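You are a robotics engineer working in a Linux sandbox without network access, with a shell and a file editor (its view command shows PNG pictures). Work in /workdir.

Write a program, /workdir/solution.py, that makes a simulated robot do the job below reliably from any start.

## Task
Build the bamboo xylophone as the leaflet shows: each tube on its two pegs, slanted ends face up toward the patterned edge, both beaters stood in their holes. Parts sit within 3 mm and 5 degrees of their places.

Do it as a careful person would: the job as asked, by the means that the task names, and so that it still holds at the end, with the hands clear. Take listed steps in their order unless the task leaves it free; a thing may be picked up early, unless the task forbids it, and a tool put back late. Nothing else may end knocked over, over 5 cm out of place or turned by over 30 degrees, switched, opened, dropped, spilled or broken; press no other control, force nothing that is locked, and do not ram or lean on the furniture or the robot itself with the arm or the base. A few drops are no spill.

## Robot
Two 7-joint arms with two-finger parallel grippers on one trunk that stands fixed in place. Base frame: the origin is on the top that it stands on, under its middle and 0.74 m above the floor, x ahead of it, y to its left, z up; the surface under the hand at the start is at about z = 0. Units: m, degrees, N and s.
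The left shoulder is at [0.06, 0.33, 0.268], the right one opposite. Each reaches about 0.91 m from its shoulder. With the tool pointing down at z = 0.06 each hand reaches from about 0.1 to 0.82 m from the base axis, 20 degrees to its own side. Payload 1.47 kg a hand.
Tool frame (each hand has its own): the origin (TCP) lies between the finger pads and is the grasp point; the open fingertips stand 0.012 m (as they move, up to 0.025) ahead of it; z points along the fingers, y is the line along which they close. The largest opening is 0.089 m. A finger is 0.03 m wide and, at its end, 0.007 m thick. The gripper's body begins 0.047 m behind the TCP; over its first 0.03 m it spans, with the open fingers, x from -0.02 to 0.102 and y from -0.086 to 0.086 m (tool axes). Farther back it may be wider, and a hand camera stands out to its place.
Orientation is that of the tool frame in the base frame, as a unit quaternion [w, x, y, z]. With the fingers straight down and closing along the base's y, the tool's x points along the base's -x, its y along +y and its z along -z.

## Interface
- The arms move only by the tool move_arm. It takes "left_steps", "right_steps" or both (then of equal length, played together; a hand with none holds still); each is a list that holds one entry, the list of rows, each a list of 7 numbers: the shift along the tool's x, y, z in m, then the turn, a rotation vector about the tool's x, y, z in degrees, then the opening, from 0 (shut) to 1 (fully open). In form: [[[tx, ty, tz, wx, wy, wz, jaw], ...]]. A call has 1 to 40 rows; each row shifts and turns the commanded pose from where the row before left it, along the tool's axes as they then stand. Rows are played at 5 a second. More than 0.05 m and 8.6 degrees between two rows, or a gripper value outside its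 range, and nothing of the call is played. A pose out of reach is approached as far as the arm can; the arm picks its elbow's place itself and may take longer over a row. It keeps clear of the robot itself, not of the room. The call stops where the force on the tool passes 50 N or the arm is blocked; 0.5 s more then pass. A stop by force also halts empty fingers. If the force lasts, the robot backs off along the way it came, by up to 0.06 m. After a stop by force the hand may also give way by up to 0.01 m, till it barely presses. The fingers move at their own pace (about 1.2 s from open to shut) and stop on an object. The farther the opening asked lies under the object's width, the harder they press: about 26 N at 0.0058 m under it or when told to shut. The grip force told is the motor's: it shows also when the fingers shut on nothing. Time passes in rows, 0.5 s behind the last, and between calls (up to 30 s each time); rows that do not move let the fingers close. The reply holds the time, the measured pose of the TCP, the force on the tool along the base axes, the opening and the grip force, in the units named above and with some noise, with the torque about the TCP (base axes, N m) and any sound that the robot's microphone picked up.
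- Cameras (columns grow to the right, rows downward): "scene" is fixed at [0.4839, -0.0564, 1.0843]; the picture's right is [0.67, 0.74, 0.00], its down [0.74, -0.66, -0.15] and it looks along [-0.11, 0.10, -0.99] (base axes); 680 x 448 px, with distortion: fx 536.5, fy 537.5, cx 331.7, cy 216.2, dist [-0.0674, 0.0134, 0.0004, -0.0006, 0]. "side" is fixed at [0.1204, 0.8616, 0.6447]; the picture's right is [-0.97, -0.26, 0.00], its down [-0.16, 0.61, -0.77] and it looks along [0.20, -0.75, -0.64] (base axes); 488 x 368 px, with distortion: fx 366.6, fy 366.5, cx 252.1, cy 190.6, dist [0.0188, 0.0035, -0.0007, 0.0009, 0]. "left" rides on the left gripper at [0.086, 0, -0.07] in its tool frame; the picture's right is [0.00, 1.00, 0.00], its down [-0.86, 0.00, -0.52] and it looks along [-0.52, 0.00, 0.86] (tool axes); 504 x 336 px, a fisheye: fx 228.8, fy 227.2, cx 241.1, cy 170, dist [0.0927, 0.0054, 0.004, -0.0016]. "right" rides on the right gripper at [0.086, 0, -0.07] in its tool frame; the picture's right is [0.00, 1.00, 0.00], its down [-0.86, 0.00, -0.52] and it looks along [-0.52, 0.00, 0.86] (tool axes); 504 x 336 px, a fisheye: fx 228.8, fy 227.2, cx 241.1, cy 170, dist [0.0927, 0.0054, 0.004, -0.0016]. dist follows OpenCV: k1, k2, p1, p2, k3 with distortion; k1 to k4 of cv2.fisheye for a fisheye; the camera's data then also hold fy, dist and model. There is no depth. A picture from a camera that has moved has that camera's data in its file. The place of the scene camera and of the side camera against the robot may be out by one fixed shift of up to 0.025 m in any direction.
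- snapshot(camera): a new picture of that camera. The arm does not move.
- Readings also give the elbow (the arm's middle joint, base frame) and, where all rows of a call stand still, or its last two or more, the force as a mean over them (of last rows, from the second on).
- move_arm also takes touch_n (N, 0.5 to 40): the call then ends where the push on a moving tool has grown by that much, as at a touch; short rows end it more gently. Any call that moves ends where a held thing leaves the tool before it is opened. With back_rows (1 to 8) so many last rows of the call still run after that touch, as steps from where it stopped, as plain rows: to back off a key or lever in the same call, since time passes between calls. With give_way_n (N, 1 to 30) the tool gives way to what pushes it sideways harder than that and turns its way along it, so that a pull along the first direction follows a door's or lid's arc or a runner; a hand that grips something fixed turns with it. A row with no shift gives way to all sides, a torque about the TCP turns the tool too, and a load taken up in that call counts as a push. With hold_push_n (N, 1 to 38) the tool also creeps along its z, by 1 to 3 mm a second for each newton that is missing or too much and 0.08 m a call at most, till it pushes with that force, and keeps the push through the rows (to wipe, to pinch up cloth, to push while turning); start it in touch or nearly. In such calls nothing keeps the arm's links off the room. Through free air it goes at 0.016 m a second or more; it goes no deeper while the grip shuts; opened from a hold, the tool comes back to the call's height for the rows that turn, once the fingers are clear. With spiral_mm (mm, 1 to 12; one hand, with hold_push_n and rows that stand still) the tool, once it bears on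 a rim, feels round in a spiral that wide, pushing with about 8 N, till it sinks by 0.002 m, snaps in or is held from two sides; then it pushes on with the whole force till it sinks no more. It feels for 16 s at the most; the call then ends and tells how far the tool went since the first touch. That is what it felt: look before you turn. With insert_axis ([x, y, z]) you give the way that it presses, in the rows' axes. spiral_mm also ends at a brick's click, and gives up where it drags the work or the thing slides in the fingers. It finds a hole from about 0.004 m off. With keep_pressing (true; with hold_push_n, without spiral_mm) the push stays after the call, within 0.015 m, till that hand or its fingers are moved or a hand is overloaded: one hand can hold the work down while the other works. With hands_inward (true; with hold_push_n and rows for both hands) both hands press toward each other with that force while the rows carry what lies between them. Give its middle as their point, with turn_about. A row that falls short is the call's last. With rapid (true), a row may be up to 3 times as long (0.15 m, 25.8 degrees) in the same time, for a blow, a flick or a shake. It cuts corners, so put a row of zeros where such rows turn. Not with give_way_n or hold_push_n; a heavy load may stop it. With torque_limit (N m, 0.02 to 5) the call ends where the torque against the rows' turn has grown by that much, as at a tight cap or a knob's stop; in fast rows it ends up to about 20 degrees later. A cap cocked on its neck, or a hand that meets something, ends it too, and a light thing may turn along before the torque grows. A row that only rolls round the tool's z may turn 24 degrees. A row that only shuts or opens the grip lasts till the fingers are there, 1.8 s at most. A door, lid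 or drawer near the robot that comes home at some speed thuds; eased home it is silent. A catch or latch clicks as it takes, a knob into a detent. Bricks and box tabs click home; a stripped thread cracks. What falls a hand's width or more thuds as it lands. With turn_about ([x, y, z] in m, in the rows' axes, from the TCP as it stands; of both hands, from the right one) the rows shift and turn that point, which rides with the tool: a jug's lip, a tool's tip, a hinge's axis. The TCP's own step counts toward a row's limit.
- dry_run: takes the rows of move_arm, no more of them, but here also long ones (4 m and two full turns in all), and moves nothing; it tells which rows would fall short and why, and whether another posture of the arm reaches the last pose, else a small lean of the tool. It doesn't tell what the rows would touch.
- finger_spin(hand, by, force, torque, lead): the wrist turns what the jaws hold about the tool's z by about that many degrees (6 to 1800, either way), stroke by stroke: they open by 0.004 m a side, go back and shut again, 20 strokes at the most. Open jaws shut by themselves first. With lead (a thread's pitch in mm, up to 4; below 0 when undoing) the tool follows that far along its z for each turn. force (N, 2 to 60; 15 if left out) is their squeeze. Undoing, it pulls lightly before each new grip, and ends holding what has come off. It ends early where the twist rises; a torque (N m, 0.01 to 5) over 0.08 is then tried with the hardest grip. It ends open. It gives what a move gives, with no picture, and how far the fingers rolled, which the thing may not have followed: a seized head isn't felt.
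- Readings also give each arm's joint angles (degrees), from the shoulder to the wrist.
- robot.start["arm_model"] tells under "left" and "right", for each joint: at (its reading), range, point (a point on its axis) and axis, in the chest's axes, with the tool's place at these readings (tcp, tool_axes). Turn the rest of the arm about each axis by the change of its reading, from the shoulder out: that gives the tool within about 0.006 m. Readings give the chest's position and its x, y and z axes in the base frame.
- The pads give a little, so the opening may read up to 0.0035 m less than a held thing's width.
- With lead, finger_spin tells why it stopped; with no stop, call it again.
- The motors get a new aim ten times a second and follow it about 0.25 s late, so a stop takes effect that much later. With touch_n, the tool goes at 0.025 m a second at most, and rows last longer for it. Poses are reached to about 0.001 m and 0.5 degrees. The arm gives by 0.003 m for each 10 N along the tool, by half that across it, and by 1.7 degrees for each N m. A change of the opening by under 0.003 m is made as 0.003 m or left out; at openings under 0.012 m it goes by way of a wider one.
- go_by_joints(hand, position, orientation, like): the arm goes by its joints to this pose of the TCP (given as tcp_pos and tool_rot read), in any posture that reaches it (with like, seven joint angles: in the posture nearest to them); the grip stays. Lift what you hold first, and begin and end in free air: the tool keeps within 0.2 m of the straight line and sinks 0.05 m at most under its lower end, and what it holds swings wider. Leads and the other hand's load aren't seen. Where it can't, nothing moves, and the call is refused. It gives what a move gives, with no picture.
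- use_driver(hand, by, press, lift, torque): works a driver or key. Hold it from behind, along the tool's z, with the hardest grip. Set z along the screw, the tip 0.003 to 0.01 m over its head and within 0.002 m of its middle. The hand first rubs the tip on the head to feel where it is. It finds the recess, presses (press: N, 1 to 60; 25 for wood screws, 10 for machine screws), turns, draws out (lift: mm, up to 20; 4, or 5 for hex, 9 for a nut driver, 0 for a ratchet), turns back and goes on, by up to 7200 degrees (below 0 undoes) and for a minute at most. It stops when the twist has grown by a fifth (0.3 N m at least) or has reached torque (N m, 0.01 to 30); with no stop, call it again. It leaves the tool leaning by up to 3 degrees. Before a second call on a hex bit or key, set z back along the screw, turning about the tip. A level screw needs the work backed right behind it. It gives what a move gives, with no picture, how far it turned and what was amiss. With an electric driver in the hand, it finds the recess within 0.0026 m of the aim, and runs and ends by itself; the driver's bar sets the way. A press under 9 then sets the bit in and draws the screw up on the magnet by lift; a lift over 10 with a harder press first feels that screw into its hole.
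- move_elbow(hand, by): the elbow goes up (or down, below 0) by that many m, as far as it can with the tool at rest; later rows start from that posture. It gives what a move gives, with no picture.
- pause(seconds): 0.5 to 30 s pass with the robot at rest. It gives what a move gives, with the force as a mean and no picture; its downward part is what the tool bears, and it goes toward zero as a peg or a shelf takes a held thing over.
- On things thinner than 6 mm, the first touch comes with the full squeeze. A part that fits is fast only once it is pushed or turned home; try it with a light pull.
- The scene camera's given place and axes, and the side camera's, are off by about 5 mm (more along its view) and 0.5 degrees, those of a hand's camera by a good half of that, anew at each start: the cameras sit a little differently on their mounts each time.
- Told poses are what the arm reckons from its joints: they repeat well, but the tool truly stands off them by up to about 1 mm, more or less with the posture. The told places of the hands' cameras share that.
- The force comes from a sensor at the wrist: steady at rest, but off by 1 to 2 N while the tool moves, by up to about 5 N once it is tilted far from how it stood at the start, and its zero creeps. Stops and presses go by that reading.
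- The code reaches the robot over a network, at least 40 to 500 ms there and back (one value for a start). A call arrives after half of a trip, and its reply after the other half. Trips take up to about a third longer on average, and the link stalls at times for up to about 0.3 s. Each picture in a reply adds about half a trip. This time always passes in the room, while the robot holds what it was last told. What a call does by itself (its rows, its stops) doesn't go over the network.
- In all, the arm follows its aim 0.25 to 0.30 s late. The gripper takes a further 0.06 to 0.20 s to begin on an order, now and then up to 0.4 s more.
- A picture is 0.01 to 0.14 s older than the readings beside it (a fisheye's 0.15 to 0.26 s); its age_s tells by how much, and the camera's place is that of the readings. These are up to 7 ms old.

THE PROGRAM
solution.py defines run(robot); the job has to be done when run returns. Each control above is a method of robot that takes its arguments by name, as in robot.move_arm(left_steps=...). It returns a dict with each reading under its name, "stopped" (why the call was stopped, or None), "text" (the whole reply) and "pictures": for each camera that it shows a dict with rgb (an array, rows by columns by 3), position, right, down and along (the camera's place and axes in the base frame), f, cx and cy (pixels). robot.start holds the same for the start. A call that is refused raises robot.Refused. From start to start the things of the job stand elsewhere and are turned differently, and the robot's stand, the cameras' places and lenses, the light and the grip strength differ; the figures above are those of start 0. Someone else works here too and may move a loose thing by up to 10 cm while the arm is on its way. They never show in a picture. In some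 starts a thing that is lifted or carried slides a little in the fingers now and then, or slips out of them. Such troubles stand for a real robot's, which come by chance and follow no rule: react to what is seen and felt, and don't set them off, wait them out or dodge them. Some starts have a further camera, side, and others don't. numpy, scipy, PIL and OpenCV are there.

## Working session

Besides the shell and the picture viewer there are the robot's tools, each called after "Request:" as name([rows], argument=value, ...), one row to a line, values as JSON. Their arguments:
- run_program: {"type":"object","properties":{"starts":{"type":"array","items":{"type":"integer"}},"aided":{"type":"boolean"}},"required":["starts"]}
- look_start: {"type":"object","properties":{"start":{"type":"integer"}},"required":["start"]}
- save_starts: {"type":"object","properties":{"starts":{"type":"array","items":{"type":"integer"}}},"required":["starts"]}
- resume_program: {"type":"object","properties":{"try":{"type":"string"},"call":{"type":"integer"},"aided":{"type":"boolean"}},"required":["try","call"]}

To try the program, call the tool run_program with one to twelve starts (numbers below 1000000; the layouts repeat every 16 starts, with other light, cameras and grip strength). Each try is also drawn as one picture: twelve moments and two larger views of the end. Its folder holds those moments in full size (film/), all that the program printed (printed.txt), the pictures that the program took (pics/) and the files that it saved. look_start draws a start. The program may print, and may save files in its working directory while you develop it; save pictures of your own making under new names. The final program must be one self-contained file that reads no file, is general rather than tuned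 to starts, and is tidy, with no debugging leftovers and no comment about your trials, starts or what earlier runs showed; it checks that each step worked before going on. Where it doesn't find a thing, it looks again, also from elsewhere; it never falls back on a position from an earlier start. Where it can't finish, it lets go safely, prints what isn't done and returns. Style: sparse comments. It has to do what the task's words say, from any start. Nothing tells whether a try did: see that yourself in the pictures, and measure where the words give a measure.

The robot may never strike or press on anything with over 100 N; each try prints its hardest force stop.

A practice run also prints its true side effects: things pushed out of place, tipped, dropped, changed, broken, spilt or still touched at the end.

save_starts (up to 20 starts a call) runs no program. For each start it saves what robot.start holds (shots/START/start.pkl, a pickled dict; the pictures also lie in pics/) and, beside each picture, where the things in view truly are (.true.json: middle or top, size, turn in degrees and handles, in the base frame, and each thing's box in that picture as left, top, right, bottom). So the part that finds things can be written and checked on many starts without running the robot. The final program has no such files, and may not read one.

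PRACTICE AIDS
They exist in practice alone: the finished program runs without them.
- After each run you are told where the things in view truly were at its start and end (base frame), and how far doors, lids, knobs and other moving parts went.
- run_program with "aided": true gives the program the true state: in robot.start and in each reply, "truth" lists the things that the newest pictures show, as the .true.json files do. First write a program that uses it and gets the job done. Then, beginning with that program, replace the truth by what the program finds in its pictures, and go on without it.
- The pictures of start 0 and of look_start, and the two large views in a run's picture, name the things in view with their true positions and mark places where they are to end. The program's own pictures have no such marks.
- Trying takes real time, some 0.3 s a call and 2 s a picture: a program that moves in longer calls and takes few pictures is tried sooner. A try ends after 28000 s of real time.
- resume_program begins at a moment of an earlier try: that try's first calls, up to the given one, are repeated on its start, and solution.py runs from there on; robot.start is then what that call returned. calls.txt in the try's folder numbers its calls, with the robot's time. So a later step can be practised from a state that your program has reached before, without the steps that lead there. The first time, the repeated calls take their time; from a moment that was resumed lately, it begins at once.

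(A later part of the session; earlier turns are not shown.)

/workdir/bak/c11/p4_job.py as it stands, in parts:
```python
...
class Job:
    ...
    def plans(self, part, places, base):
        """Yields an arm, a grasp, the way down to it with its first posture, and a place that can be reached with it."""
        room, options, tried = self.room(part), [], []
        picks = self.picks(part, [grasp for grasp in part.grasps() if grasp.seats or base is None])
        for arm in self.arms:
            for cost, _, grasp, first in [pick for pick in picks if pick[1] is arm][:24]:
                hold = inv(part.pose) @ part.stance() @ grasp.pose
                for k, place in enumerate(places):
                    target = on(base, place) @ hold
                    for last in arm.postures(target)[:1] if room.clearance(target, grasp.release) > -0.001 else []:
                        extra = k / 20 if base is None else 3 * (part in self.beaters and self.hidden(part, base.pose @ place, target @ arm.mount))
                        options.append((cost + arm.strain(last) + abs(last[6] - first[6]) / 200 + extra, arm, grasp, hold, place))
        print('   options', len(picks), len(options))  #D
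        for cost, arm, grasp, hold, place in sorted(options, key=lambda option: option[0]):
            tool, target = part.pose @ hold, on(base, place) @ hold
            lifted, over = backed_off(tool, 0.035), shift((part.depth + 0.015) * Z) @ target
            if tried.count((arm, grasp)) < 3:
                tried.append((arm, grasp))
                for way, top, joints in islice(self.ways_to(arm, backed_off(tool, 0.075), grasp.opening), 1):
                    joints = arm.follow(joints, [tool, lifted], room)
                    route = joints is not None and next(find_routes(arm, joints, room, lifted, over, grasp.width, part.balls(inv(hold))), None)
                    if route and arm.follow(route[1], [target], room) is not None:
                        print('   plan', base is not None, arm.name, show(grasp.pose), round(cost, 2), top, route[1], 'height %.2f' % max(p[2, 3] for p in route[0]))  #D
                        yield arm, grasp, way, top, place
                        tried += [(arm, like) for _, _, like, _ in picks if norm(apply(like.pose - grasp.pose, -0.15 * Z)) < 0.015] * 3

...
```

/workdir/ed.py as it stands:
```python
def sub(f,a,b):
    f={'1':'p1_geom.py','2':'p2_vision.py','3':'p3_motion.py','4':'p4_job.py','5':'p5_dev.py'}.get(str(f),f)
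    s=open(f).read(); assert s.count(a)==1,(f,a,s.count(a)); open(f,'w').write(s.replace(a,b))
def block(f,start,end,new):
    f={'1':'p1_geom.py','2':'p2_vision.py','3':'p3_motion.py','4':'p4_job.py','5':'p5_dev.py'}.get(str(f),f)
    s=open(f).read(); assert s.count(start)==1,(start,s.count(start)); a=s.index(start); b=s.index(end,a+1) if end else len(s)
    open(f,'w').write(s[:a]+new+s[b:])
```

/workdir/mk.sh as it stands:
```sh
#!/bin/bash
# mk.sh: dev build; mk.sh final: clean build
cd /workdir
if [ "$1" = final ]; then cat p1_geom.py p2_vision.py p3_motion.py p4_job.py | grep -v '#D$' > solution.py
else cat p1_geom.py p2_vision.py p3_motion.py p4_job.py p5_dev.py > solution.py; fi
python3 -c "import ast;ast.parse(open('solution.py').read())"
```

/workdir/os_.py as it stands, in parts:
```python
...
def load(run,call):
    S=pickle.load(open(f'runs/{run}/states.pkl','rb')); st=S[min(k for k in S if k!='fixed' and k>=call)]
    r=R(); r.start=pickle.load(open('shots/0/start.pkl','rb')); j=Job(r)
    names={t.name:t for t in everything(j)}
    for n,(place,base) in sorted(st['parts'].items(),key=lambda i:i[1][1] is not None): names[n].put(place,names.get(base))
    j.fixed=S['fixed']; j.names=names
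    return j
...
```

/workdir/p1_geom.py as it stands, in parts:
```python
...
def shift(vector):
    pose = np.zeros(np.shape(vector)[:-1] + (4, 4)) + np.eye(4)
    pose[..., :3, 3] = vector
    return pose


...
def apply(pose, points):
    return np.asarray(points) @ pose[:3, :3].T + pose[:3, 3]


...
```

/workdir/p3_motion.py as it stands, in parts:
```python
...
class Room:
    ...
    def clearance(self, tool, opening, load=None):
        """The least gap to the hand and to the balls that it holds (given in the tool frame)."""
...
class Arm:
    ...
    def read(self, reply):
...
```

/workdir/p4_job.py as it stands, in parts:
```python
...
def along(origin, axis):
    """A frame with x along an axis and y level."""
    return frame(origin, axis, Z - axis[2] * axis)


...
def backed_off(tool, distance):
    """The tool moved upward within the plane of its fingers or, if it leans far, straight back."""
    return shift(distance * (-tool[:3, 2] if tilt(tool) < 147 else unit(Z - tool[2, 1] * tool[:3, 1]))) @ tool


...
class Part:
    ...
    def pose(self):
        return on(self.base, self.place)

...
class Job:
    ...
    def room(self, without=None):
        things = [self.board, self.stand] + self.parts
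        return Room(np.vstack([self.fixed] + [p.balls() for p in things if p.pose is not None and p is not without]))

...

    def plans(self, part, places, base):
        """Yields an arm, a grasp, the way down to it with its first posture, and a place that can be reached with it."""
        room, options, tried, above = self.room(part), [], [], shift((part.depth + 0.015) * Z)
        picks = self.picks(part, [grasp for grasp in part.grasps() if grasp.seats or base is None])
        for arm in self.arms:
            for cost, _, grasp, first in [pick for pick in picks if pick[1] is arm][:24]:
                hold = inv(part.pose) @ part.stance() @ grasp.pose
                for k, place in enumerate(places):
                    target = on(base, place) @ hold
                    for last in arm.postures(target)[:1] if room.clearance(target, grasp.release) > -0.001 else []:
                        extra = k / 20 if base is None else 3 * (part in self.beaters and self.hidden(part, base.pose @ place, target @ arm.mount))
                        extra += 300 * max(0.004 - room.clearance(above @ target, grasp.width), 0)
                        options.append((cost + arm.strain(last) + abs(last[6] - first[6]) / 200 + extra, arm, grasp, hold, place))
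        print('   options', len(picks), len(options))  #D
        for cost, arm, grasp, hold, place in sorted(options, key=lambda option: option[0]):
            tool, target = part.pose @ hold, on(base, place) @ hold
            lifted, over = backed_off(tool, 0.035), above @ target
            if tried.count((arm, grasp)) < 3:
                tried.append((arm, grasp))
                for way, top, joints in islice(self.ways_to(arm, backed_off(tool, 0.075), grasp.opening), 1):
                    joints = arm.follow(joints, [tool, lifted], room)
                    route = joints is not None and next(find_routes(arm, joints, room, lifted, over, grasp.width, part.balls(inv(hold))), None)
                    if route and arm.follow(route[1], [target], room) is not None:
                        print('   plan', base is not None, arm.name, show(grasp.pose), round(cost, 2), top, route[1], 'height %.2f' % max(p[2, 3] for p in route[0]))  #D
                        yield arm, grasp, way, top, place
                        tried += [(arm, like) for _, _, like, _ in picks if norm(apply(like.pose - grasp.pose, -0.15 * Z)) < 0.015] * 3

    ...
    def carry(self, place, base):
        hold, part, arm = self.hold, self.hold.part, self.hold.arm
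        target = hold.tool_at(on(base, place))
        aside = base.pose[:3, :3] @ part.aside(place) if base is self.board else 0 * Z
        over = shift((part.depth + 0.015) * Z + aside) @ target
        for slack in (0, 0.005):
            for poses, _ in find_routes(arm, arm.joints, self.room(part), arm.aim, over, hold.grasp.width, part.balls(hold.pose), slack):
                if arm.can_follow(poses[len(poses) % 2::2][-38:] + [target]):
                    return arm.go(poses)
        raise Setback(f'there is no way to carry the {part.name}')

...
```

```bash
cd /workdir && cat > ed1.py <<'EOF'
from ed import *
sub(4, '''        aside = base.pose[:3, :3] @ part.aside(place) if base is self.board else 0 * Z
        over = shift((part.depth + 0.015) * Z + aside) @ target
''', '''        over = self.offset(part, place, base) @ target
''')
sub(4, '''    def plans(self, part, places, base):
''', '''    def offset(self, part, place, base):
        """The shift from a place to where the carry to it ends."""
        aside = base.pose[:3, :3] @ part.aside(place) if base is self.board else 0 * Z
        return shift((part.depth + 0.015) * Z + aside)

    def plans(self, part, places, base):
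''')
sub(4, "        room, options, tried, above = self.room(part), [], [], shift((part.depth + 0.015) * Z)\n", "        room, options, tried = self.room(part), [], []\n")
sub(4, "room.clearance(above @ target, grasp.width), 0)", "room.clearance(self.offset(part, place, base) @ target, grasp.width), 0)")
sub(4, "backed_off(tool, 0.035), above @ target", "backed_off(tool, 0.035), self.offset(part, place, base) @ target")
EOF
python3 ed1.py && ./mk.sh && grep -n "above" p4_job.py
```

```text
296:        for above, entry in product((0.06, 0.15, 0.02, 0), self.entries(arm, pose)) if least > 0.002 or not strict else ():
297:            way = [entry, backed_off(pose, min(above, entry[2, 3] - pose[2, 3])), pose]
577:        """Goes down to just above a grasp, measuring the part on the way; tells whether the arm could."""
```

Request:
run_program(starts=[84,82,83,85,86,87,88,89,91,92,93,94])

```text
start 84: the program ran to its end; ended at 1266 s after 778 calls; force stops 0; side effects: none; picture: runs/046_start84/film.png
truly, at the start (base frame, m): xylophone board middle [0.439, -0.217, 0.009], turned -21.0 degrees; trestle middle [0.345, -0.519, 0.07], turned -90.0 degrees; beater middle [0.346, -0.394, 0.063], turned -90.0 degrees; trestle middle [0.393, -0.519, 0.07], turned -90.0 degrees; beater middle [0.394, -0.394, 0.063], turned -90.0 degrees; pink banded bamboo tube middle [0.314, 0.089, 0.009], turned -96.0 degrees; purple banded bamboo tube middle [0.114, -0.481, 0.009], turned 107.0 degrees; blue banded bamboo tube middle [0.169, -0.171, 0.009], turned -81.0 degrees; teal banded bamboo tube middle [0.132, 0.115, 0.009], turned 77.0 degrees; green banded bamboo tube middle [0.201, -0.62, 0.009], turned -162.0 degrees; yellow banded bamboo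 tube middle [0.139, -0.09, 0.009], turned 69.0 degrees; orange banded bamboo tube middle [0.232, 0.315, 0.009], turned 123.0 degrees; red banded bamboo tube middle [0.194, 0.018, 0.009], turned 97.0 degrees; xylophone leaflet middle [0.556, 0.161, 0.133], turned -88.0 degrees; grooved post middle [0.715, -0.025, 0.073], turned 90.0 degrees; grooved post middle [0.715, 0.015, 0.073], turned 90.0 degrees
truly, at the end (base frame, m): xylophone board middle [0.438, -0.218, 0.009], turned -20.0 degrees; trestle middle [0.453, -0.181, 0.07], turned -13.0 degrees; beater middle [0.327, -0.152, 0.063], turned -35.0 degrees; trestle middle [0.426, -0.256, 0.07], turned -27.0 degrees; beater middle [0.31, -0.199, 0.063], turned -65.0 degrees; pink banded bamboo tube middle [0.346, -0.184, 0.066], turned -20.0 degrees; purple banded bamboo tube middle [0.372, -0.194, 0.074], turned -20.0 degrees; blue banded bamboo tube middle [0.398, -0.203, 0.082], turned -20.0 degrees; teal banded bamboo tube middle [0.425, -0.213, 0.09], turned -20.0 degrees; green banded bamboo tube middle [0.451, -0.223, 0.098], turned -20.0 degrees; yellow banded bamboo tube middle [0.477, -0.233, 0.106], turned -20.0 degrees; orange banded bamboo tube middle [0.503, -0.241, 0.114], turned -20.0 degrees; red banded bamboo tube middle [0.53, -0.251, 0.122], turned -20.0 degrees
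the blue tube is not where it was; looking again
the beater 1 leans
the beater 2 leans
the beater 2 leans
the beater 2 leans
The xylophone is built.
cpu 98 pics 171

start 82: the program ran to its end; ended at 852 s after 521 calls; force stops 0; side effects: none; picture: runs/046_start82/film.png
truly, at the start (base frame, m): xylophone board middle [0.437, -0.004, 0.009], turned 23.0 degrees; trestle middle [0.348, -0.346, 0.07], turned -79.0 degrees; beater middle [0.326, -0.223, 0.063], turned -79.0 degrees; trestle middle [0.395, -0.337, 0.07], turned -79.0 degrees; beater middle [0.373, -0.214, 0.063], turned -79.0 degrees; pink banded bamboo tube middle [0.264, 0.336, 0.009], turned -90.0 degrees; purple banded bamboo tube middle [0.145, -0.162, 0.009], turned 172.0 degrees; blue banded bamboo tube middle [0.173, 0.168, 0.009], turned -98.0 degrees; teal banded bamboo tube middle [0.236, 0.506, 0.009], turned -42.0 degrees; green banded bamboo tube middle [0.252, -0.307, 0.009], turned -172.0 degrees; yellow banded bamboo tube middle [0.186, 0.006, 0.009], turned -53.0 degrees; orange banded bamboo tube middle [0.315, 0.394, 0.009], turned -85.0 degrees; red banded bamboo tube middle [0.327, 0.279, 0.009], turned -88.0 degrees; lantern leaflet middle [0.551, -0.38, 0.133], turned 90.0 degrees; trestle stand middle [0.369, -0.328, 0.009], turned -79.0 degrees; grooved post middle [0.715, 0.175, 0.073], turned 90.0 degrees
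truly, at the end (base frame, m): xylophone board middle [0.437, -0.004, 0.009], turned 23.0 degrees; trestle middle [0.423, 0.033, 0.07], turned 30.0 degrees; beater middle [0.311, -0.031, 0.063], turned -67.0 degrees; trestle middle [0.455, -0.04, 0.07], turned 16.0 degrees; beater middle [0.33, -0.077, 0.063], turned -67.0 degrees; pink banded bamboo tube middle [0.347, -0.043, 0.066], turned 23.0 degrees; purple banded bamboo tube middle [0.373, -0.032, 0.074], turned 23.0 degrees; blue banded bamboo tube middle [0.4, -0.021, 0.082], turned 23.0 degrees; teal banded bamboo tube middle [0.424, -0.009, 0.09], turned 23.0 degrees; green banded bamboo tube middle [0.451, 0.001, 0.098], turned 23.0 degrees; yellow banded bamboo tube middle [0.476, 0.011, 0.106], turned 23.0 degrees; orange banded bamboo tube middle [0.502, 0.024, 0.114], turned 23.0 degrees; red banded bamboo tube middle [0.528, 0.034, 0.122], turned 23.0 degrees
The xylophone is built.
cpu 74 pics 115

start 83: the program ran to its end; ended at 920 s after 547 calls; force stops 0; side effects: none; picture: runs/046_start83/film.png
truly, at the start (base frame, m): xylophone board middle [0.257, 0.079, 0.009], turned 164.0 degrees; trestle middle [0.329, -0.235, 0.07], turned -88.0 degrees; beater middle [0.326, -0.111, 0.063], turned -88.0 degrees; trestle middle [0.377, -0.234, 0.07], turned -88.0 degrees; beater middle [0.374, -0.109, 0.063], turned -88.0 degrees; pink banded bamboo tube middle [0.387, 0.403, 0.009], turned -75.0 degrees; purple banded bamboo tube middle [0.102, -0.178, 0.009], turned 27.0 degrees; blue banded bamboo tube middle [0.517, 0.078, 0.009], turned -124.0 degrees; teal banded bamboo tube middle [0.203, 0.577, 0.009], turned 109.0 degrees; green banded bamboo tube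 middle [0.275, -0.21, 0.009], turned 177.0 degrees; yellow banded bamboo tube middle [0.338, 0.311, 0.009], turned -111.0 degrees; orange banded bamboo tube middle [0.268, 0.459, 0.009], turned -90.0 degrees; red banded bamboo tube middle [0.246, 0.509, 0.009], turned -92.0 degrees; trestle stand middle [0.353, -0.221, 0.009], turned -88.0 degrees; grooved post middle [0.715, 0.275, 0.073], turned 90.0 degrees; lantern base middle [0.7, 0.1, 0.011], turned 90.0 degrees
truly, at the end (base frame, m): xylophone board middle [0.259, 0.078, 0.009], turned 164.0 degrees; trestle middle [0.269, 0.117, 0.07], turned 158.0 degrees; beater middle [0.375, 0.02, 0.063], turned -61.0 degrees; trestle middle [0.247, 0.04, 0.07], turned 171.0 degrees; beater middle [0.388, 0.069, 0.063], turned -61.0 degrees; pink banded bamboo tube middle [0.354, 0.052, 0.066], turned 165.0 degrees; purple banded bamboo tube middle [0.327, 0.059, 0.074], turned 164.0 degrees; blue banded bamboo tube middle [0.3, 0.066, 0.082], turned 165.0 degrees; teal banded bamboo tube middle [0.273, 0.075, 0.09], turned 165.0 degrees; green banded bamboo tube middle [0.246, 0.082, 0.098], turned 164.0 degrees; yellow banded bamboo tube middle [0.219, 0.089, 0.106], turned 164.0 degrees; orange banded bamboo tube middle [0.192, 0.096, 0.114], turned 164.0 degrees; red banded bamboo tube middle [0.165, 0.103, 0.122], turned 164.0 degrees
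The xylophone is built.
cpu 78 pics 124

start 85: the program ran to its end; ended at 808 s after 578 calls; force stops 0; side effects: none; picture: runs/046_start85/film.png
truly, at the start (base frame, m): xylophone board middle [0.434, -0.011, 0.009], turned 174.0 degrees; trestle middle [0.311, -0.285, 0.07], turned -111.0 degrees; beater middle [0.357, -0.17, 0.063], turned -111.0 degrees; trestle middle [0.356, -0.303, 0.07], turned -111.0 degrees; beater middle [0.402, -0.187, 0.063], turned -111.0 degrees; pink banded bamboo tube middle [0.29, 0.327, 0.009], turned -98.0 degrees; purple banded bamboo tube middle [0.105, -0.234, 0.009], turned -71.0 degrees; blue banded bamboo tube middle [0.328, 0.221, 0.009], turned -91.0 degrees; teal banded bamboo tube middle [0.274, 0.45, 0.009], turned -102.0 degrees; green banded bamboo tube middle [0.128, -0.029, 0.009], turned 138.0 degrees; yellow banded bamboo tube middle [0.237, 0.16, 0.009], turned -107.0 degrees; orange banded bamboo tube middle [0.311, 0.391, 0.009], turned -90.0 degrees; red banded bamboo tube middle [0.335, 0.277, 0.009], turned -90.0 degrees; lantern leaflet middle [0.551, -0.38, 0.133], turned 90.0 degrees; trestle stand middle [0.339, -0.281, 0.009], turned -111.0 degrees; xylophone leaflet middle [0.553, 0.374, 0.133], turned -92.0 degrees
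truly, at the end (base frame, m): xylophone board middle [0.435, -0.011, 0.009], turned 174.0 degrees; trestle middle [0.438, 0.029, 0.07], turned 167.0 degrees; beater middle [0.559, -0.048, 0.063], turned -96.0 degrees; trestle middle [0.429, -0.05, 0.07], turned -179.0 degrees; beater middle [0.564, 0.001, 0.063], turned -51.0 degrees; pink banded bamboo tube middle [0.532, -0.021, 0.066], turned 174.0 degrees; purple banded bamboo tube middle [0.504, -0.019, 0.074], turned 174.0 degrees; blue banded bamboo tube middle [0.477, -0.015, 0.082], turned 174.0 degrees; teal banded bamboo tube middle [0.449, -0.013, 0.09], turned 174.0 degrees; green banded bamboo tube middle [0.422, -0.009, 0.098], turned 174.0 degrees; yellow banded bamboo tube middle [0.394, -0.006, 0.106], turned 174.0 degrees; orange banded bamboo tube middle [0.366, -0.003, 0.114], turned 174.0 degrees; red banded bamboo tube middle [0.338, -0.001, 0.122], turned 174.0 degrees
the beater 2 leans
The xylophone is built.
cpu 81 pics 129

start 86: the program ran to its end; ended at 759 s after 533 calls; force stops 0; side effects: none; picture: runs/046_start86/film.png
truly, at the start (base frame, m): xylophone board middle [0.377, 0.101, 0.009], turned -82.0 degrees; trestle middle [0.356, -0.26, 0.07], turned -84.0 degrees; beater middle [0.344, -0.136, 0.063], turned -84.0 degrees; trestle middle [0.404, -0.255, 0.07], turned -84.0 degrees; beater middle [0.392, -0.131, 0.063], turned -84.0 degrees; pink banded bamboo tube middle [0.209, 0.291, 0.009], turned -54.0 degrees; purple banded bamboo tube middle [0.194, -0.027, 0.009], turned 24.0 degrees; blue banded bamboo tube middle [0.539, 0.035, 0.009], turned 158.0 degrees; teal banded bamboo tube middle [0.198, 0.568, 0.009], turned -62.0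 degrees; green banded bamboo tube middle [0.113, -0.175, 0.009], turned 101.0 degrees; yellow banded bamboo tube middle [0.168, 0.137, 0.009], turned 11.0 degrees; orange banded bamboo tube middle [0.355, 0.449, 0.009], turned -74.0 degrees; red banded bamboo tube middle [0.284, 0.37, 0.009], turned -87.0 degrees; lantern leaflet middle [0.551, -0.28, 0.133], turned 90.0 degrees; trestle stand middle [0.378, -0.244, 0.009], turned -84.0 degrees; grooved post middle [0.715, 0.275, 0.073], turned 90.0 degrees
truly, at the end (base frame, m): xylophone board middle [0.377, 0.101, 0.009], turned -82.0 degrees; trestle middle [0.338, 0.094, 0.07], turned -89.0 degrees; beater middle [0.334, 0.224, 0.063], turned -37.0 degrees; trestle middle [0.417, 0.106, 0.07], turned -75.0 degrees; beater middle [0.383, 0.231, 0.063], turned -37.0 degrees; pink banded bamboo tube middle [0.364, 0.198, 0.066], turned -82.0 degrees; purple banded bamboo tube middle [0.367, 0.171, 0.074], turned -82.0 degrees; blue banded bamboo tube middle [0.371, 0.143, 0.082], turned -82.0 degrees; teal banded bamboo tube middle [0.375, 0.116, 0.09], turned -82.0 degrees; green banded bamboo tube middle [0.379, 0.088, 0.098], turned -82.0 degrees; yellow banded bamboo tube middle [0.384, 0.061, 0.106], turned -82.0 degrees; orange banded bamboo tube middle [0.387, 0.033, 0.114], turned -82.0 degrees; red banded bamboo tube middle [0.392, 0.005, 0.122], turned -82.0 degrees
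The xylophone is built.
cpu 73 pics 118

start 87: the program ran to its end; ended at 761 s after 514 calls; force stops 0; side effects: none; picture: runs/046_start87/film.png
truly, at the start (base frame, m): xylophone board middle [0.405, 0.033, 0.009], turned 174.0 degrees; trestle middle [0.33, -0.287, 0.07], turned -101.0 degrees; beater middle [0.354, -0.165, 0.063], turned -101.0 degrees; trestle middle [0.377, -0.296, 0.07], turned -101.0 degrees; beater middle [0.401, -0.174, 0.063], turned -101.0 degrees; pink banded bamboo tube middle [0.16, 0.2, 0.009], turned -63.0 degrees; purple banded bamboo tube middle [0.205, -0.241, 0.009], turned 180.0 degrees; blue banded bamboo tube middle [0.327, 0.195, 0.009], turned 75.0 degrees; teal banded bamboo tube middle [0.259, 0.438, 0.009], turned -97.0 degrees; green banded bamboo tube middle [0.186, -0.019, 0.009], turned 32.0 degrees; yellow banded bamboo tube middle [0.346, 0.261, 0.009], turned -89.0 degrees; orange banded bamboo tube middle [0.165, 0.532, 0.009], turned 100.0 degrees; red banded bamboo tube middle [0.318, 0.37, 0.009], turned -79.0 degrees; trestle stand middle [0.356, -0.278, 0.009], turned -101.0 degrees; lantern leaflet middle [0.551, -0.33, 0.133], turned 90.0 degrees; xylophone leaflet middle [0.558, 0.381, 0.133], turned -93.0 degrees
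truly, at the end (base frame, m): xylophone board middle [0.405, 0.033, 0.009], turned 174.0 degrees; trestle middle [0.408, 0.072, 0.07], turned 168.0 degrees; beater middle [0.529, -0.004, 0.063], turned -95.0 degrees; trestle middle [0.4, -0.007, 0.07], turned -179.0 degrees; beater middle [0.534, 0.045, 0.063], turned -51.0 degrees; pink banded bamboo tube middle [0.502, 0.023, 0.066], turned 175.0 degrees; purple banded bamboo tube middle [0.474, 0.026, 0.074], turned 175.0 degrees; blue banded bamboo tube middle [0.447, 0.028, 0.082], turned 174.0 degrees; teal banded bamboo tube middle [0.419, 0.031, 0.09], turned 175.0 degrees; green banded bamboo tube middle [0.391, 0.033, 0.098], turned 175.0 degrees; yellow banded bamboo tube middle [0.364, 0.037, 0.106], turned 175.0 degrees; orange banded bamboo tube middle [0.336, 0.039, 0.114], turned 175.0 degrees; red banded bamboo tube middle [0.308, 0.042, 0.122], turned 175.0 degrees
The xylophone is built.
cpu 69 pics 112

start 88: the program ran to its end; ended at 1030 s after 620 calls; force stops 0; side effects: none; picture: runs/046_start88/film.png
truly, at the start (base frame, m): xylophone board middle [0.42, 0.11, 0.009], turned 91.0 degrees; trestle middle [0.365, -0.261, 0.07], turned -88.0 degrees; beater middle [0.363, -0.137, 0.063], turned -88.0 degrees; trestle middle [0.413, -0.26, 0.07], turned -88.0 degrees; beater middle [0.411, -0.135, 0.063], turned -88.0 degrees; pink banded bamboo tube middle [0.197, 0.474, 0.009], turned 74.0 degrees; purple banded bamboo tube middle [0.219, -0.046, 0.009], turned -3.0 degrees; blue banded bamboo tube middle [0.295, 0.311, 0.009], turned -110.0 degrees; teal banded bamboo tube middle [0.312, 0.533, 0.009], turned -93.0 degrees; green banded bamboo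 tube middle [0.192, -0.194, 0.009], turned -68.0 degrees; yellow banded bamboo tube middle [0.147, 0.174, 0.009], turned 33.0 degrees; orange banded bamboo tube middle [0.346, 0.608, 0.009], turned 75.0 degrees; red banded bamboo tube middle [0.319, 0.385, 0.009], turned -99.0 degrees; lantern leaflet middle [0.551, -0.28, 0.133], turned 90.0 degrees; trestle stand middle [0.389, -0.247, 0.009], turned -88.0 degrees; lantern roof middle [0.75, -0.08, 0.031], turned 90.0 degrees
truly, at the end (base frame, m): xylophone board middle [0.421, 0.11, 0.009], turned 91.0 degrees; trestle middle [0.46, 0.112, 0.07], turned 84.0 degrees; beater middle [0.447, -0.017, 0.063], turned -89.0 degrees; trestle middle [0.381, 0.111, 0.07], turned 97.0 degrees; beater middle [0.398, -0.018, 0.063], turned -90.0 degrees; pink banded bamboo tube middle [0.421, 0.011, 0.066], turned 91.0 degrees; purple banded bamboo tube middle [0.422, 0.04, 0.074], turned 91.0 degrees; blue banded bamboo tube middle [0.421, 0.068, 0.082], turned 91.0 degrees; teal banded bamboo tube middle [0.421, 0.095, 0.09], turned 91.0 degrees; green banded bamboo tube middle [0.421, 0.124, 0.098], turned 91.0 degrees; yellow banded bamboo tube middle [0.42, 0.152, 0.106], turned 91.0 degrees; orange banded bamboo tube middle [0.419, 0.18, 0.114], turned 91.0 degrees; red banded bamboo tube middle [0.42, 0.208, 0.122], turned 91.0 degrees
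the beater 1 leans
the beater 2 leans
The xylophone is built.
cpu 81 pics 136

start 89: the program ran to its end; ended at 774 s after 517 calls; force stops 0; side effects: none; picture: runs/046_start89/film.png
truly, at the start (base frame, m): xylophone board middle [0.452, -0.009, 0.009], turned 0.0 degrees; trestle middle [0.342, -0.331, 0.07], turned -94.0 degrees; beater middle [0.353, -0.207, 0.063], turned -94.0 degrees; trestle middle [0.39, -0.335, 0.07], turned -94.0 degrees; beater middle [0.401, -0.211, 0.063], turned -94.0 degrees; pink banded bamboo tube middle [0.312, 0.53, 0.009], turned -77.0 degrees; purple banded bamboo tube middle [0.216, -0.314, 0.009], turned -98.0 degrees; blue banded bamboo tube middle [0.244, 0.11, 0.009], turned -90.0 degrees; teal banded bamboo tube middle [0.252, 0.411, 0.009], turned -170.0 degrees; green banded bamboo tube middle [0.159, -0.155, 0.009], turned 0.0 degrees; yellow banded bamboo tube middle [0.209, -0.009, 0.009], turned 174.0 degrees; orange banded bamboo tube middle [0.264, 0.293, 0.009], turned -84.0 degrees; red banded bamboo tube middle [0.204, 0.231, 0.009], turned -98.0 degrees; lantern leaflet middle [0.551, -0.38, 0.133], turned 90.0 degrees; trestle stand middle [0.367, -0.32, 0.009], turned -94.0 degrees; grooved post middle [0.715, 0.175, 0.073], turned 90.0 degrees
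truly, at the end (base frame, m): xylophone board middle [0.452, -0.009, 0.009], turned 0.0 degrees; trestle middle [0.454, 0.031, 0.07], turned 6.0 degrees; beater middle [0.325, 0.016, 0.063], turned -45.0 degrees; trestle middle [0.453, -0.048, 0.07], turned -7.0 degrees; beater middle [0.323, -0.034, 0.063], turned -90.0 degrees; pink banded bamboo tube middle [0.354, -0.008, 0.066], turned 0.0 degrees; purple banded bamboo tube middle [0.381, -0.008, 0.074], turned 0.0 degrees; blue banded bamboo tube middle [0.409, -0.009, 0.082], turned 0.0 degrees; teal banded bamboo tube middle [0.438, -0.009, 0.09], turned -1.0 degrees; green banded bamboo tube middle [0.466, -0.009, 0.098], turned 0.0 degrees; yellow banded bamboo tube middle [0.494, -0.009, 0.106], turned -1.0 degrees; orange banded bamboo tube middle [0.522, -0.008, 0.114], turned -1.0 degrees; red banded bamboo tube middle [0.55, -0.01, 0.122], turned 0.0 degrees
The xylophone is built.
cpu 72 pics 112

start 91: the program ran to its end; ended at 939 s after 556 calls; force stops 0; side effects: none; picture: runs/046_start91/film.png
truly, at the start (base frame, m): xylophone board middle [0.341, 0.082, 0.009], turned -93.0 degrees; trestle middle [0.329, -0.261, 0.07], turned -89.0 degrees; beater middle [0.328, -0.137, 0.063], turned -89.0 degrees; trestle middle [0.377, -0.26, 0.07], turned -89.0 degrees; beater middle [0.376, -0.136, 0.063], turned -89.0 degrees; pink banded bamboo tube middle [0.391, 0.4, 0.009], turned -73.0 degrees; purple banded bamboo tube middle [0.212, -0.229, 0.009], turned 79.0 degrees; blue banded bamboo tube middle [0.543, 0.11, 0.009], turned -162.0 degrees; teal banded bamboo tube middle [0.35, 0.53, 0.009], turned -167.0 degrees; green banded bamboo tube middle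 [0.169, -0.077, 0.009], turned -21.0 degrees; yellow banded bamboo tube middle [0.169, 0.119, 0.009], turned -148.0 degrees; orange banded bamboo tube middle [0.285, 0.273, 0.009], turned 91.0 degrees; red banded bamboo tube middle [0.229, 0.329, 0.009], turned -101.0 degrees; lantern leaflet middle [0.551, -0.28, 0.133], turned 90.0 degrees; trestle stand middle [0.352, -0.247, 0.009], turned -89.0 degrees; lantern roof middle [0.75, -0.08, 0.031], turned 90.0 degrees
truly, at the end (base frame, m): xylophone board middle [0.341, 0.082, 0.009], turned -93.0 degrees; trestle middle [0.302, 0.083, 0.07], turned -100.0 degrees; beater middle [0.321, 0.211, 0.063], turned -48.0 degrees; trestle middle [0.381, 0.079, 0.07], turned -86.0 degrees; beater middle [0.372, 0.208, 0.063], turned -48.0 degrees; pink banded bamboo tube middle [0.346, 0.181, 0.066], turned -93.0 degrees; purple banded bamboo tube middle [0.344, 0.153, 0.074], turned -93.0 degrees; blue banded bamboo tube middle [0.343, 0.125, 0.082], turned -93.0 degrees; teal banded bamboo tube middle [0.342, 0.097, 0.09], turned -93.0 degrees; green banded bamboo tube middle [0.34, 0.069, 0.098], turned -93.0 degrees; yellow banded bamboo tube middle [0.34, 0.041, 0.106], turned -93.0 degrees; orange banded bamboo tube middle [0.338, 0.013, 0.114], turned -93.0 degrees; red banded bamboo tube middle [0.337, -0.015, 0.122], turned -93.0 degrees
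the beater 1 leans
The xylophone is built.
cpu 76 pics 123

start 92: the program ran to its end; ended at 791 s after 527 calls; force stops 0; side effects: none; picture: runs/046_start92/film.png
truly, at the start (base frame, m): xylophone board middle [0.454, 0.092, 0.009], turned -164.0 degrees; trestle middle [0.334, -0.221, 0.07], turned -97.0 degrees; beater middle [0.35, -0.097, 0.063], turned -97.0 degrees; trestle middle [0.382, -0.227, 0.07], turned -97.0 degrees; beater middle [0.397, -0.103, 0.063], turned -97.0 degrees; pink banded bamboo tube middle [0.244, 0.331, 0.009], turned 110.0 degrees; purple banded bamboo tube middle [0.146, 0.016, 0.009], turned -52.0 degrees; blue banded bamboo tube middle [0.2, 0.183, 0.009], turned -29.0 degrees; teal banded bamboo tube middle [0.302, 0.566, 0.009], turned -128.0 degrees; green banded bamboo tube middle [0.137, -0.14, 0.009], turned -58.0 degrees; yellow banded bamboo tube middle [0.352, 0.252, 0.009], turned -95.0 degrees; orange banded bamboo tube middle [0.272, 0.472, 0.009], turned -90.0 degrees; red banded bamboo tube middle [0.289, 0.414, 0.009], turned 76.0 degrees; trestle stand middle [0.359, -0.21, 0.009], turned -97.0 degrees; lantern leaflet middle [0.551, -0.28, 0.133], turned 90.0 degrees; xylophone leaflet middle [0.56, 0.477, 0.133], turned -93.0 degrees
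truly, at the end (base frame, m): xylophone board middle [0.454, 0.092, 0.009], turned -164.0 degrees; trestle middle [0.442, 0.13, 0.07], turned -170.0 degrees; beater middle [0.583, 0.103, 0.063], turned -74.0 degrees; trestle middle [0.464, 0.054, 0.07], turned -157.0 degrees; beater middle [0.569, 0.152, 0.063], turned -29.0 degrees; pink banded bamboo tube middle [0.548, 0.12, 0.066], turned -164.0 degrees; purple banded bamboo tube middle [0.522, 0.112, 0.074], turned -164.0 degrees; blue banded bamboo tube middle [0.494, 0.104, 0.082], turned -164.0 degrees; teal banded bamboo tube middle [0.467, 0.096, 0.09], turned -164.0 degrees; green banded bamboo tube middle [0.441, 0.089, 0.098], turned -164.0 degrees; yellow banded bamboo tube middle [0.414, 0.08, 0.106], turned -164.0 degrees; orange banded bamboo tube middle [0.388, 0.073, 0.114], turned -164.0 degrees; red banded bamboo tube middle [0.361, 0.065, 0.122], turned -164.0 degrees
The xylophone is built.
cpu 77 pics 116

start 93: the program ran to its end; ended at 925 s after 595 calls; force stops 0; side effects: none; picture: runs/046_start93/film.png
truly, at the start (base frame, m): xylophone board middle [0.382, 0.105, 0.009], turned -96.0 degrees; trestle middle [0.341, -0.251, 0.07], turned -78.0 degrees; beater middle [0.317, -0.129, 0.063], turned -78.0 degrees; trestle middle [0.388, -0.241, 0.07], turned -78.0 degrees; beater middle [0.364, -0.119, 0.063], turned -78.0 degrees; pink banded bamboo tube middle [0.253, 0.431, 0.009], turned -85.0 degrees; purple banded bamboo tube middle [0.183, 0.151, 0.009], turned 51.0 degrees; blue banded bamboo tube middle [0.33, 0.329, 0.009], turned -90.0 degrees; teal banded bamboo tube middle [0.33, 0.603, 0.009], turned -85.0 degrees; green banded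 bamboo tube middle [0.208, -0.141, 0.009], turned 2.0 degrees; yellow banded bamboo tube middle [0.309, 0.293, 0.009], turned -90.0 degrees; orange banded bamboo tube middle [0.299, 0.503, 0.009], turned -83.0 degrees; red banded bamboo tube middle [0.318, 0.373, 0.009], turned -95.0 degrees; trestle stand middle [0.362, -0.233, 0.009], turned -78.0 degrees; xylophone leaflet middle [0.559, 0.48, 0.133], turned -90.0 degrees; lantern leaflet middle [0.551, -0.28, 0.133], turned 90.0 degrees
truly, at the end (base frame, m): xylophone board middle [0.382, 0.105, 0.009], turned -96.0 degrees; trestle middle [0.343, 0.109, 0.07], turned -103.0 degrees; beater middle [0.421, 0.229, 0.063], turned -51.0 degrees; trestle middle [0.421, 0.099, 0.07], turned -90.0 degrees; beater middle [0.371, 0.235, 0.063], turned -52.0 degrees; pink banded bamboo tube middle [0.394, 0.202, 0.066], turned -97.0 degrees; purple banded bamboo tube middle [0.39, 0.175, 0.074], turned -97.0 degrees; blue banded bamboo tube middle [0.386, 0.148, 0.082], turned -97.0 degrees; teal banded bamboo tube middle [0.384, 0.119, 0.09], turned -97.0 degrees; green banded bamboo tube middle [0.381, 0.091, 0.098], turned -97.0 degrees; yellow banded bamboo tube middle [0.378, 0.064, 0.106], turned -97.0 degrees; orange banded bamboo tube middle [0.375, 0.036, 0.114], turned -97.0 degrees; red banded bamboo tube middle [0.372, 0.007, 0.122], turned -97.0 degrees
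the beater 1 leans
the beater 2 leans
The xylophone is built.
cpu 79 pics 131

start 94: the program ran to its end; ended at 896 s after 620 calls; force stops 0; side effects: none; picture: runs/046_start94/film.png
truly, at the start (base frame, m): xylophone board middle [0.306, 0.231, 0.009], turned 175.0 degrees; trestle middle [0.326, -0.026, 0.07], turned -98.0 degrees; beater middle [0.345, 0.097, 0.063], turned -98.0 degrees; trestle middle [0.373, -0.033, 0.07], turned -98.0 degrees; beater middle [0.392, 0.09, 0.063], turned -98.0 degrees; pink banded bamboo tube middle [0.294, 0.57, 0.009], turned -102.0 degrees; purple banded bamboo tube middle [0.118, 0.009, 0.009], turned 130.0 degrees; blue banded bamboo tube middle [0.288, 0.427, 0.009], turned -99.0 degrees; teal banded bamboo tube middle [0.23, 0.675, 0.009], turned 35.0 degrees; green banded bamboo tube middle [0.189, -0.175, 0.009], turned -14.0 degrees; yellow banded bamboo tube middle [0.262, 0.376, 0.009], turned -85.0 degrees; orange banded bamboo tube middle [0.131, 0.506, 0.009], turned -68.0 degrees; red banded bamboo tube middle [0.335, 0.486, 0.009], turned -87.0 degrees; lantern leaflet middle [0.551, -0.18, 0.133], turned 90.0 degrees; trestle stand middle [0.351, -0.016, 0.009], turned -98.0 degrees; urn handle middle [0.27, 1.008, 0.045], turned -90.0 degrees
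truly, at the end (base frame, m): xylophone board middle [0.306, 0.232, 0.009], turned 175.0 degrees; trestle middle [0.309, 0.271, 0.07], turned 169.0 degrees; beater middle [0.435, 0.246, 0.063], turned -50.0 degrees; trestle middle [0.302, 0.192, 0.07], turned -178.0 degrees; beater middle [0.431, 0.196, 0.063], turned -95.0 degrees; pink banded bamboo tube middle [0.404, 0.223, 0.066], turned 175.0 degrees; purple banded bamboo tube middle [0.377, 0.226, 0.074], turned 175.0 degrees; blue banded bamboo tube middle [0.349, 0.227, 0.082], turned 175.0 degrees; teal banded bamboo tube middle [0.321, 0.23, 0.09], turned 175.0 degrees; green banded bamboo tube middle [0.293, 0.233, 0.098], turned 175.0 degrees; yellow banded bamboo tube middle [0.266, 0.234, 0.106], turned 175.0 degrees; orange banded bamboo tube middle [0.238, 0.236, 0.114], turned 175.0 degrees; red banded bamboo tube middle [0.21, 0.238, 0.122], turned 175.0 degrees
the beater 1 leans
the beater 1 leans
the beater 2 leans
The xylophone is built.
cpu 85 pics 136
```

```bash
cd /workdir && cat > e60.py <<'EOF'
exec(open('os_.py').read())
import glob
out=[]
for d in sorted(glob.glob('runs/04[356]*')):
    L=pickle.load(open(d+'/log.pkl','rb')); lines=open(d+'/dev.txt').read().split('\n'); last=0; cur=None
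    for i,line in enumerate(lines):
        for m in re.finditer(r'pic (\d+)',line): last=int(m.group(1))
        if line.startswith('=='): cur=re.match(r'== (\w+ \w+)',line).group(1)
        m=re.match(r'   plan (\w+) (\w+) \[([^\]]*)\] (\S+)',line)
        if m and 'tube' in cur and last+1<len(L):
            P=L[last+1]['parts'][cur]
            if P is None: continue
            v=np.array(m.group(3).split(),float); g=shift(v[:3]/1000); g[:3,:3]=Rotation.from_euler('ZYX',v[3:],degrees=True).as_matrix()
            tool=along(P[:3,3],P[:3,0])@g; side=1 if m.group(2)=='left' else -1; sh=np.array([0.06,-0.33*side,0])
            dd=[norm((apply(tool,p)-sh)[:2]) for p in (-0.12*Z,[0.1,0,-0.08],[0.076,0,-0.25])]
            nxt=' '.join(lines[i+1:i+3])[:400]
            res='blocked' if 'near the other' in nxt else 'refused' if 'other arm' in lines[i+1] else 'ok'
            if min(dd)<0.24 or res!='ok': out.append((round(dd[0],3),round(dd[1],3),round(dd[2],3),res,d[5:],cur,m.group(2),m.group(4)))
for o in sorted(out): print(*o)
EOF
python3 e60.py
```

```text
0.146 0.215 0.244 ok 046_start85 purple tube left 8.94
0.156 0.254 0.23 refused 046_start89 purple tube left 3.41
0.157 0.256 0.232 refused 045_start73 purple tube left 3.12
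0.158 0.253 0.23 refused 045_start80 purple tube left 2.89
0.158 0.254 0.23 refused 043_start64 purple tube left 2.89
0.159 0.259 0.235 refused 045_start106 purple tube left 4.1
0.16 0.255 0.246 refused 043_start65 blue tube right 4.4
0.16 0.26 0.236 refused 043_start74 purple tube left 4.06
0.16 0.26 0.236 refused 043_start90 purple tube left 4.04
0.163 0.207 0.193 ok 045_start71 pink tube right 2.92
0.163 0.207 0.193 ok 046_start87 pink tube right 2.94
0.164 0.143 0.142 ok 046_start86 green tube left 3.03
0.164 0.144 0.142 ok 045_start70 green tube left 3.03
0.166 0.26 0.255 refused 043_start65 blue tube right 3.69
0.169 0.143 0.144 refused 046_start87 purple tube left 2.35
0.171 0.121 0.149 ok 046_start83 purple tube left 3.35
0.172 0.259 0.236 ok 045_start84 orange tube right 2.36
0.172 0.259 0.236 refused 045_start84 orange tube right 1.8
0.173 0.113 0.123 ok 043_start68 orange tube right 2.3
0.173 0.238 0.255 ok 046_start84 blue tube left 3.48
0.173 0.259 0.238 ok 046_start84 orange tube right 2.33
0.173 0.259 0.238 refused 046_start84 orange tube right 1.76
0.173 0.26 0.239 refused 043_start68 orange tube right 1.74
0.173 0.26 0.239 refused 043_start68 orange tube right 2.3
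0.176 0.146 0.17 ok 045_start79 purple tube left 3.35
0.178 0.278 0.254 ok 046_start88 yellow tube right 2.01
0.179 0.129 0.137 refused 045_start71 purple tube left 4.23
0.179 0.279 0.255 ok 043_start72 yellow tube right 1.97
0.18 0.27 0.28 refused 043_start65 blue tube right 3.13
0.181 0.131 0.138 ok 043_start65 green tube left 1.27
0.181 0.252 0.27 refused 045_start70 pink tube right 2.74
0.181 0.252 0.271 refused 046_start86 pink tube right 2.72
0.181 0.281 0.256 ok 045_start106 teal tube right 1.61
0.181 0.281 0.257 ok 043_start74 teal tube right 1.57
0.181 0.281 0.257 ok 043_start90 teal tube right 1.58
0.182 0.131 0.138 ok 046_start91 purple tube left 1.8
0.182 0.131 0.139 ok 045_start75 purple tube left 1.79
0.182 0.262 0.241 ok 045_start81 green tube left 1.21
0.183 0.133 0.158 refused 043_start63 purple tube left 3.76
0.184 0.281 0.257 refused 045_start76 pink tube right 1.52
0.185 0.265 0.255 ok 045_start84 orange tube right 2.07
0.185 0.281 0.258 refused 046_start92 pink tube right 1.48
0.186 0.126 0.156 ok 046_start84 orange tube right 2.03
0.186 0.266 0.258 ok 043_start68 orange tube right 2.01
0.187 0.283 0.259 ok 043_start65 purple tube left 0.8
0.187 0.283 0.26 ok 045_start81 purple tube left 0.79
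0.188 0.116 0.157 ok 043_start67 purple tube left 3.22
0.188 0.273 0.295 refused 043_start65 blue tube right 2.93
0.188 0.284 0.261 ok 046_start82 purple tube left 1.99
0.188 0.285 0.261 ok 043_start66 purple tube left 1.97
0.192 0.219 0.208 ok 043_start66 green tube left 1.26
0.192 0.258 0.276 ok 046_start87 purple tube left 2.69
0.193 0.219 0.209 ok 046_start82 green tube left 1.2
0.193 0.272 0.251 ok 043_start68 blue tube left 0.9
0.193 0.272 0.251 ok 045_start84 blue tube left 0.91
0.193 0.272 0.251 ok 046_start84 blue tube left 0.91
0.193 0.277 0.297 blocked 043_start64 purple tube left 2.46
0.193 0.277 0.297 blocked 045_start80 purple tube left 2.48
0.193 0.277 0.297 refused 045_start80 purple tube left 2.16
0.193 0.277 0.298 refused 043_start64 purple tube left 2.15
0.193 0.278 0.298 refused 046_start89 purple tube left 2.39
0.193 0.285 0.27 ok 046_start92 pink tube right 2.03
0.194 0.279 0.3 refused 045_start73 purple tube left 2.3
0.194 0.29 0.281 ok 043_start65 blue tube right 5.09
0.196 0.276 0.311 refused 043_start65 blue tube right 4.65
0.197 0.115 0.149 ok 046_start88 green tube left 1.77
0.197 0.181 0.18 ok 045_start80 blue tube right 0.47
0.197 0.254 0.238 ok 043_start64 blue tube right 0.45
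0.198 0.116 0.149 ok 043_start72 green tube left 1.73
0.198 0.276 0.255 ok 043_start66 blue tube right 1.22
0.198 0.276 0.256 ok 046_start82 blue tube right 1.21
0.198 0.284 0.304 refused 045_start106 purple tube left 2.3
0.199 0.284 0.305 refused 043_start74 purple tube left 2.27
0.199 0.285 0.305 ok 043_start90 purple tube left 2.25
0.2 0.118 0.136 ok 045_start78 green tube left 1.1
0.2 0.121 0.104 refused 043_start72 blue tube right 2.17
0.2 0.121 0.104 refused 046_start88 blue tube right 2.48
0.2 0.123 0.139 ok 046_start89 green tube left 0.2
0.2 0.124 0.139 ok 045_start73 green tube left 0.2
0.201 0.119 0.137 ok 046_start94 green tube left 1.42
0.201 0.301 0.277 ok 045_start81 blue tube right 0.59
0.202 0.12 0.137 refused 043_start62 green tube left 1.27
0.202 0.197 0.194 ok 045_start76 blue tube right 0.53
0.202 0.198 0.194 ok 046_start92 blue tube right 0.52
0.202 0.28 0.32 ok 043_start65 blue tube right 4.16
0.202 0.301 0.277 ok 043_start65 blue tube right 0.57
0.203 0.234 0.208 refused 046_start89 teal tube right 2.48
0.203 0.234 0.209 refused 045_start73 teal tube right 2.52
0.203 0.303 0.279 ok 043_start66 pink tube right 0.71
0.204 0.304 0.28 ok 046_start82 pink tube right 0.7
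0.205 0.224 0.257 refused 045_start73 teal tube right 4.04
0.206 0.292 0.27 ok 045_start76 green tube left 0.76
0.206 0.293 0.271 ok 046_start92 green tube left 0.77
0.206 0.303 0.28 ok 046_start89 orange tube right 0.91
0.207 0.137 0.194 ok 045_start71 purple tube left 4.98
0.207 0.15 0.16 ok 043_start69 purple tube left 0.99
0.207 0.292 0.313 ok 045_start75 red tube right 1.75
0.207 0.292 0.313 ok 046_start91 red tube right 1.77
0.207 0.304 0.281 ok 045_start73 orange tube right 0.91
0.209 0.264 0.321 ok 043_start63 purple tube left 4.34
0.209 0.291 0.31 ok 046_start89 red tube right 2.19
0.209 0.291 0.311 ok 045_start73 red tube right 2.19
0.218 0.125 0.146 ok 045_start77 purple tube right 0.94
0.218 0.125 0.146 ok 046_start93 purple tube right 0.94
0.218 0.126 0.147 ok 043_start61 purple tube right 0.94
0.219 0.134 0.152 ok 046_start84 orange tube right 0.27
0.219 0.135 0.153 ok 045_start84 orange tube right 0.26
0.22 0.135 0.153 ok 043_start68 orange tube right 0.26
0.221 0.13 0.151 ok 046_start86 yellow tube right 0.63
0.221 0.131 0.151 ok 045_start70 yellow tube right 0.63
0.226 0.126 0.15 refused 045_start70 red tube right 1.51
0.226 0.175 0.184 ok 043_start63 purple tube left 1.2
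0.226 0.292 0.274 ok 045_start84 teal tube right 0.17
0.226 0.292 0.274 ok 046_start84 teal tube right 0.47
0.227 0.126 0.226 refused 043_start64 purple tube left 3.79
0.227 0.127 0.226 refused 045_start80 purple tube left 3.79
0.227 0.193 0.197 ok 043_start68 teal tube right 0.47
0.228 0.327 0.303 ok 045_start79 red tube right 0.84
0.229 0.147 0.165 ok 043_start74 blue tube left 1.09
0.229 0.147 0.165 ok 045_start106 blue tube left 1.17
0.23 0.147 0.165 ok 043_start90 blue tube left 1.09
0.23 0.239 0.233 ok 045_start80 green tube left 0.3
0.23 0.328 0.304 ok 043_start63 red tube right 0.84
0.23 0.33 0.306 ok 046_start85 pink tube right 0.56
0.231 0.136 0.153 refused 043_start72 blue tube right 1.71
0.231 0.24 0.234 ok 043_start64 green tube left 0.29
0.231 0.33 0.307 ok 043_start69 pink tube right 0.56
0.232 0.138 0.16 ok 045_start75 orange tube right 0.82
0.232 0.138 0.16 ok 046_start91 orange tube right 0.82
0.232 0.339 0.272 ok 043_start61 blue tube right 1.63
0.233 0.34 0.272 ok 046_start93 blue tube right 1.63
0.233 0.34 0.273 ok 045_start77 blue tube right 1.63
0.235 0.136 0.16 refused 045_start81 red tube right 0.88
0.235 0.335 0.311 ok 043_start65 red tube right 0.85
0.236 0.142 0.164 ok 046_start88 blue tube right 0.99
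0.236 0.142 0.164 refused 043_start72 blue tube right 0.68
0.236 0.142 0.2 ok 043_start62 green tube left 2.51
0.238 0.138 0.162 ok 045_start75 yellow tube right 0.69
0.238 0.337 0.313 ok 046_start91 yellow tube right 0.71
0.239 0.253 0.246 ok 045_start71 pink tube right 0.42
0.24 0.176 0.189 ok 043_start61 green tube left 0.65
0.241 0.176 0.189 ok 045_start77 green tube left 0.68
0.241 0.177 0.19 ok 046_start93 green tube left 0.67
0.245 0.162 0.18 ok 046_start85 yellow tube right 0.57
0.246 0.162 0.181 ok 043_start69 yellow tube right 0.56
0.246 0.21 0.215 ok 043_start67 green tube left 0.14
0.256 0.177 0.194 ok 045_start81 yellow tube right 0.74
0.26 0.161 0.184 ok 043_start64 red tube right 0.93
0.272 0.17 0.234 ok 043_start72 blue tube right 2.44
0.275 0.175 0.199 ok 046_start91 green tube left 0.54
0.279 0.238 0.245 ok 043_start62 green tube left 1.05
0.3 0.218 0.225 ok 043_start69 green tube left 1.04
0.302 0.238 0.221 ok 045_start84 pink tube left 4.59
```

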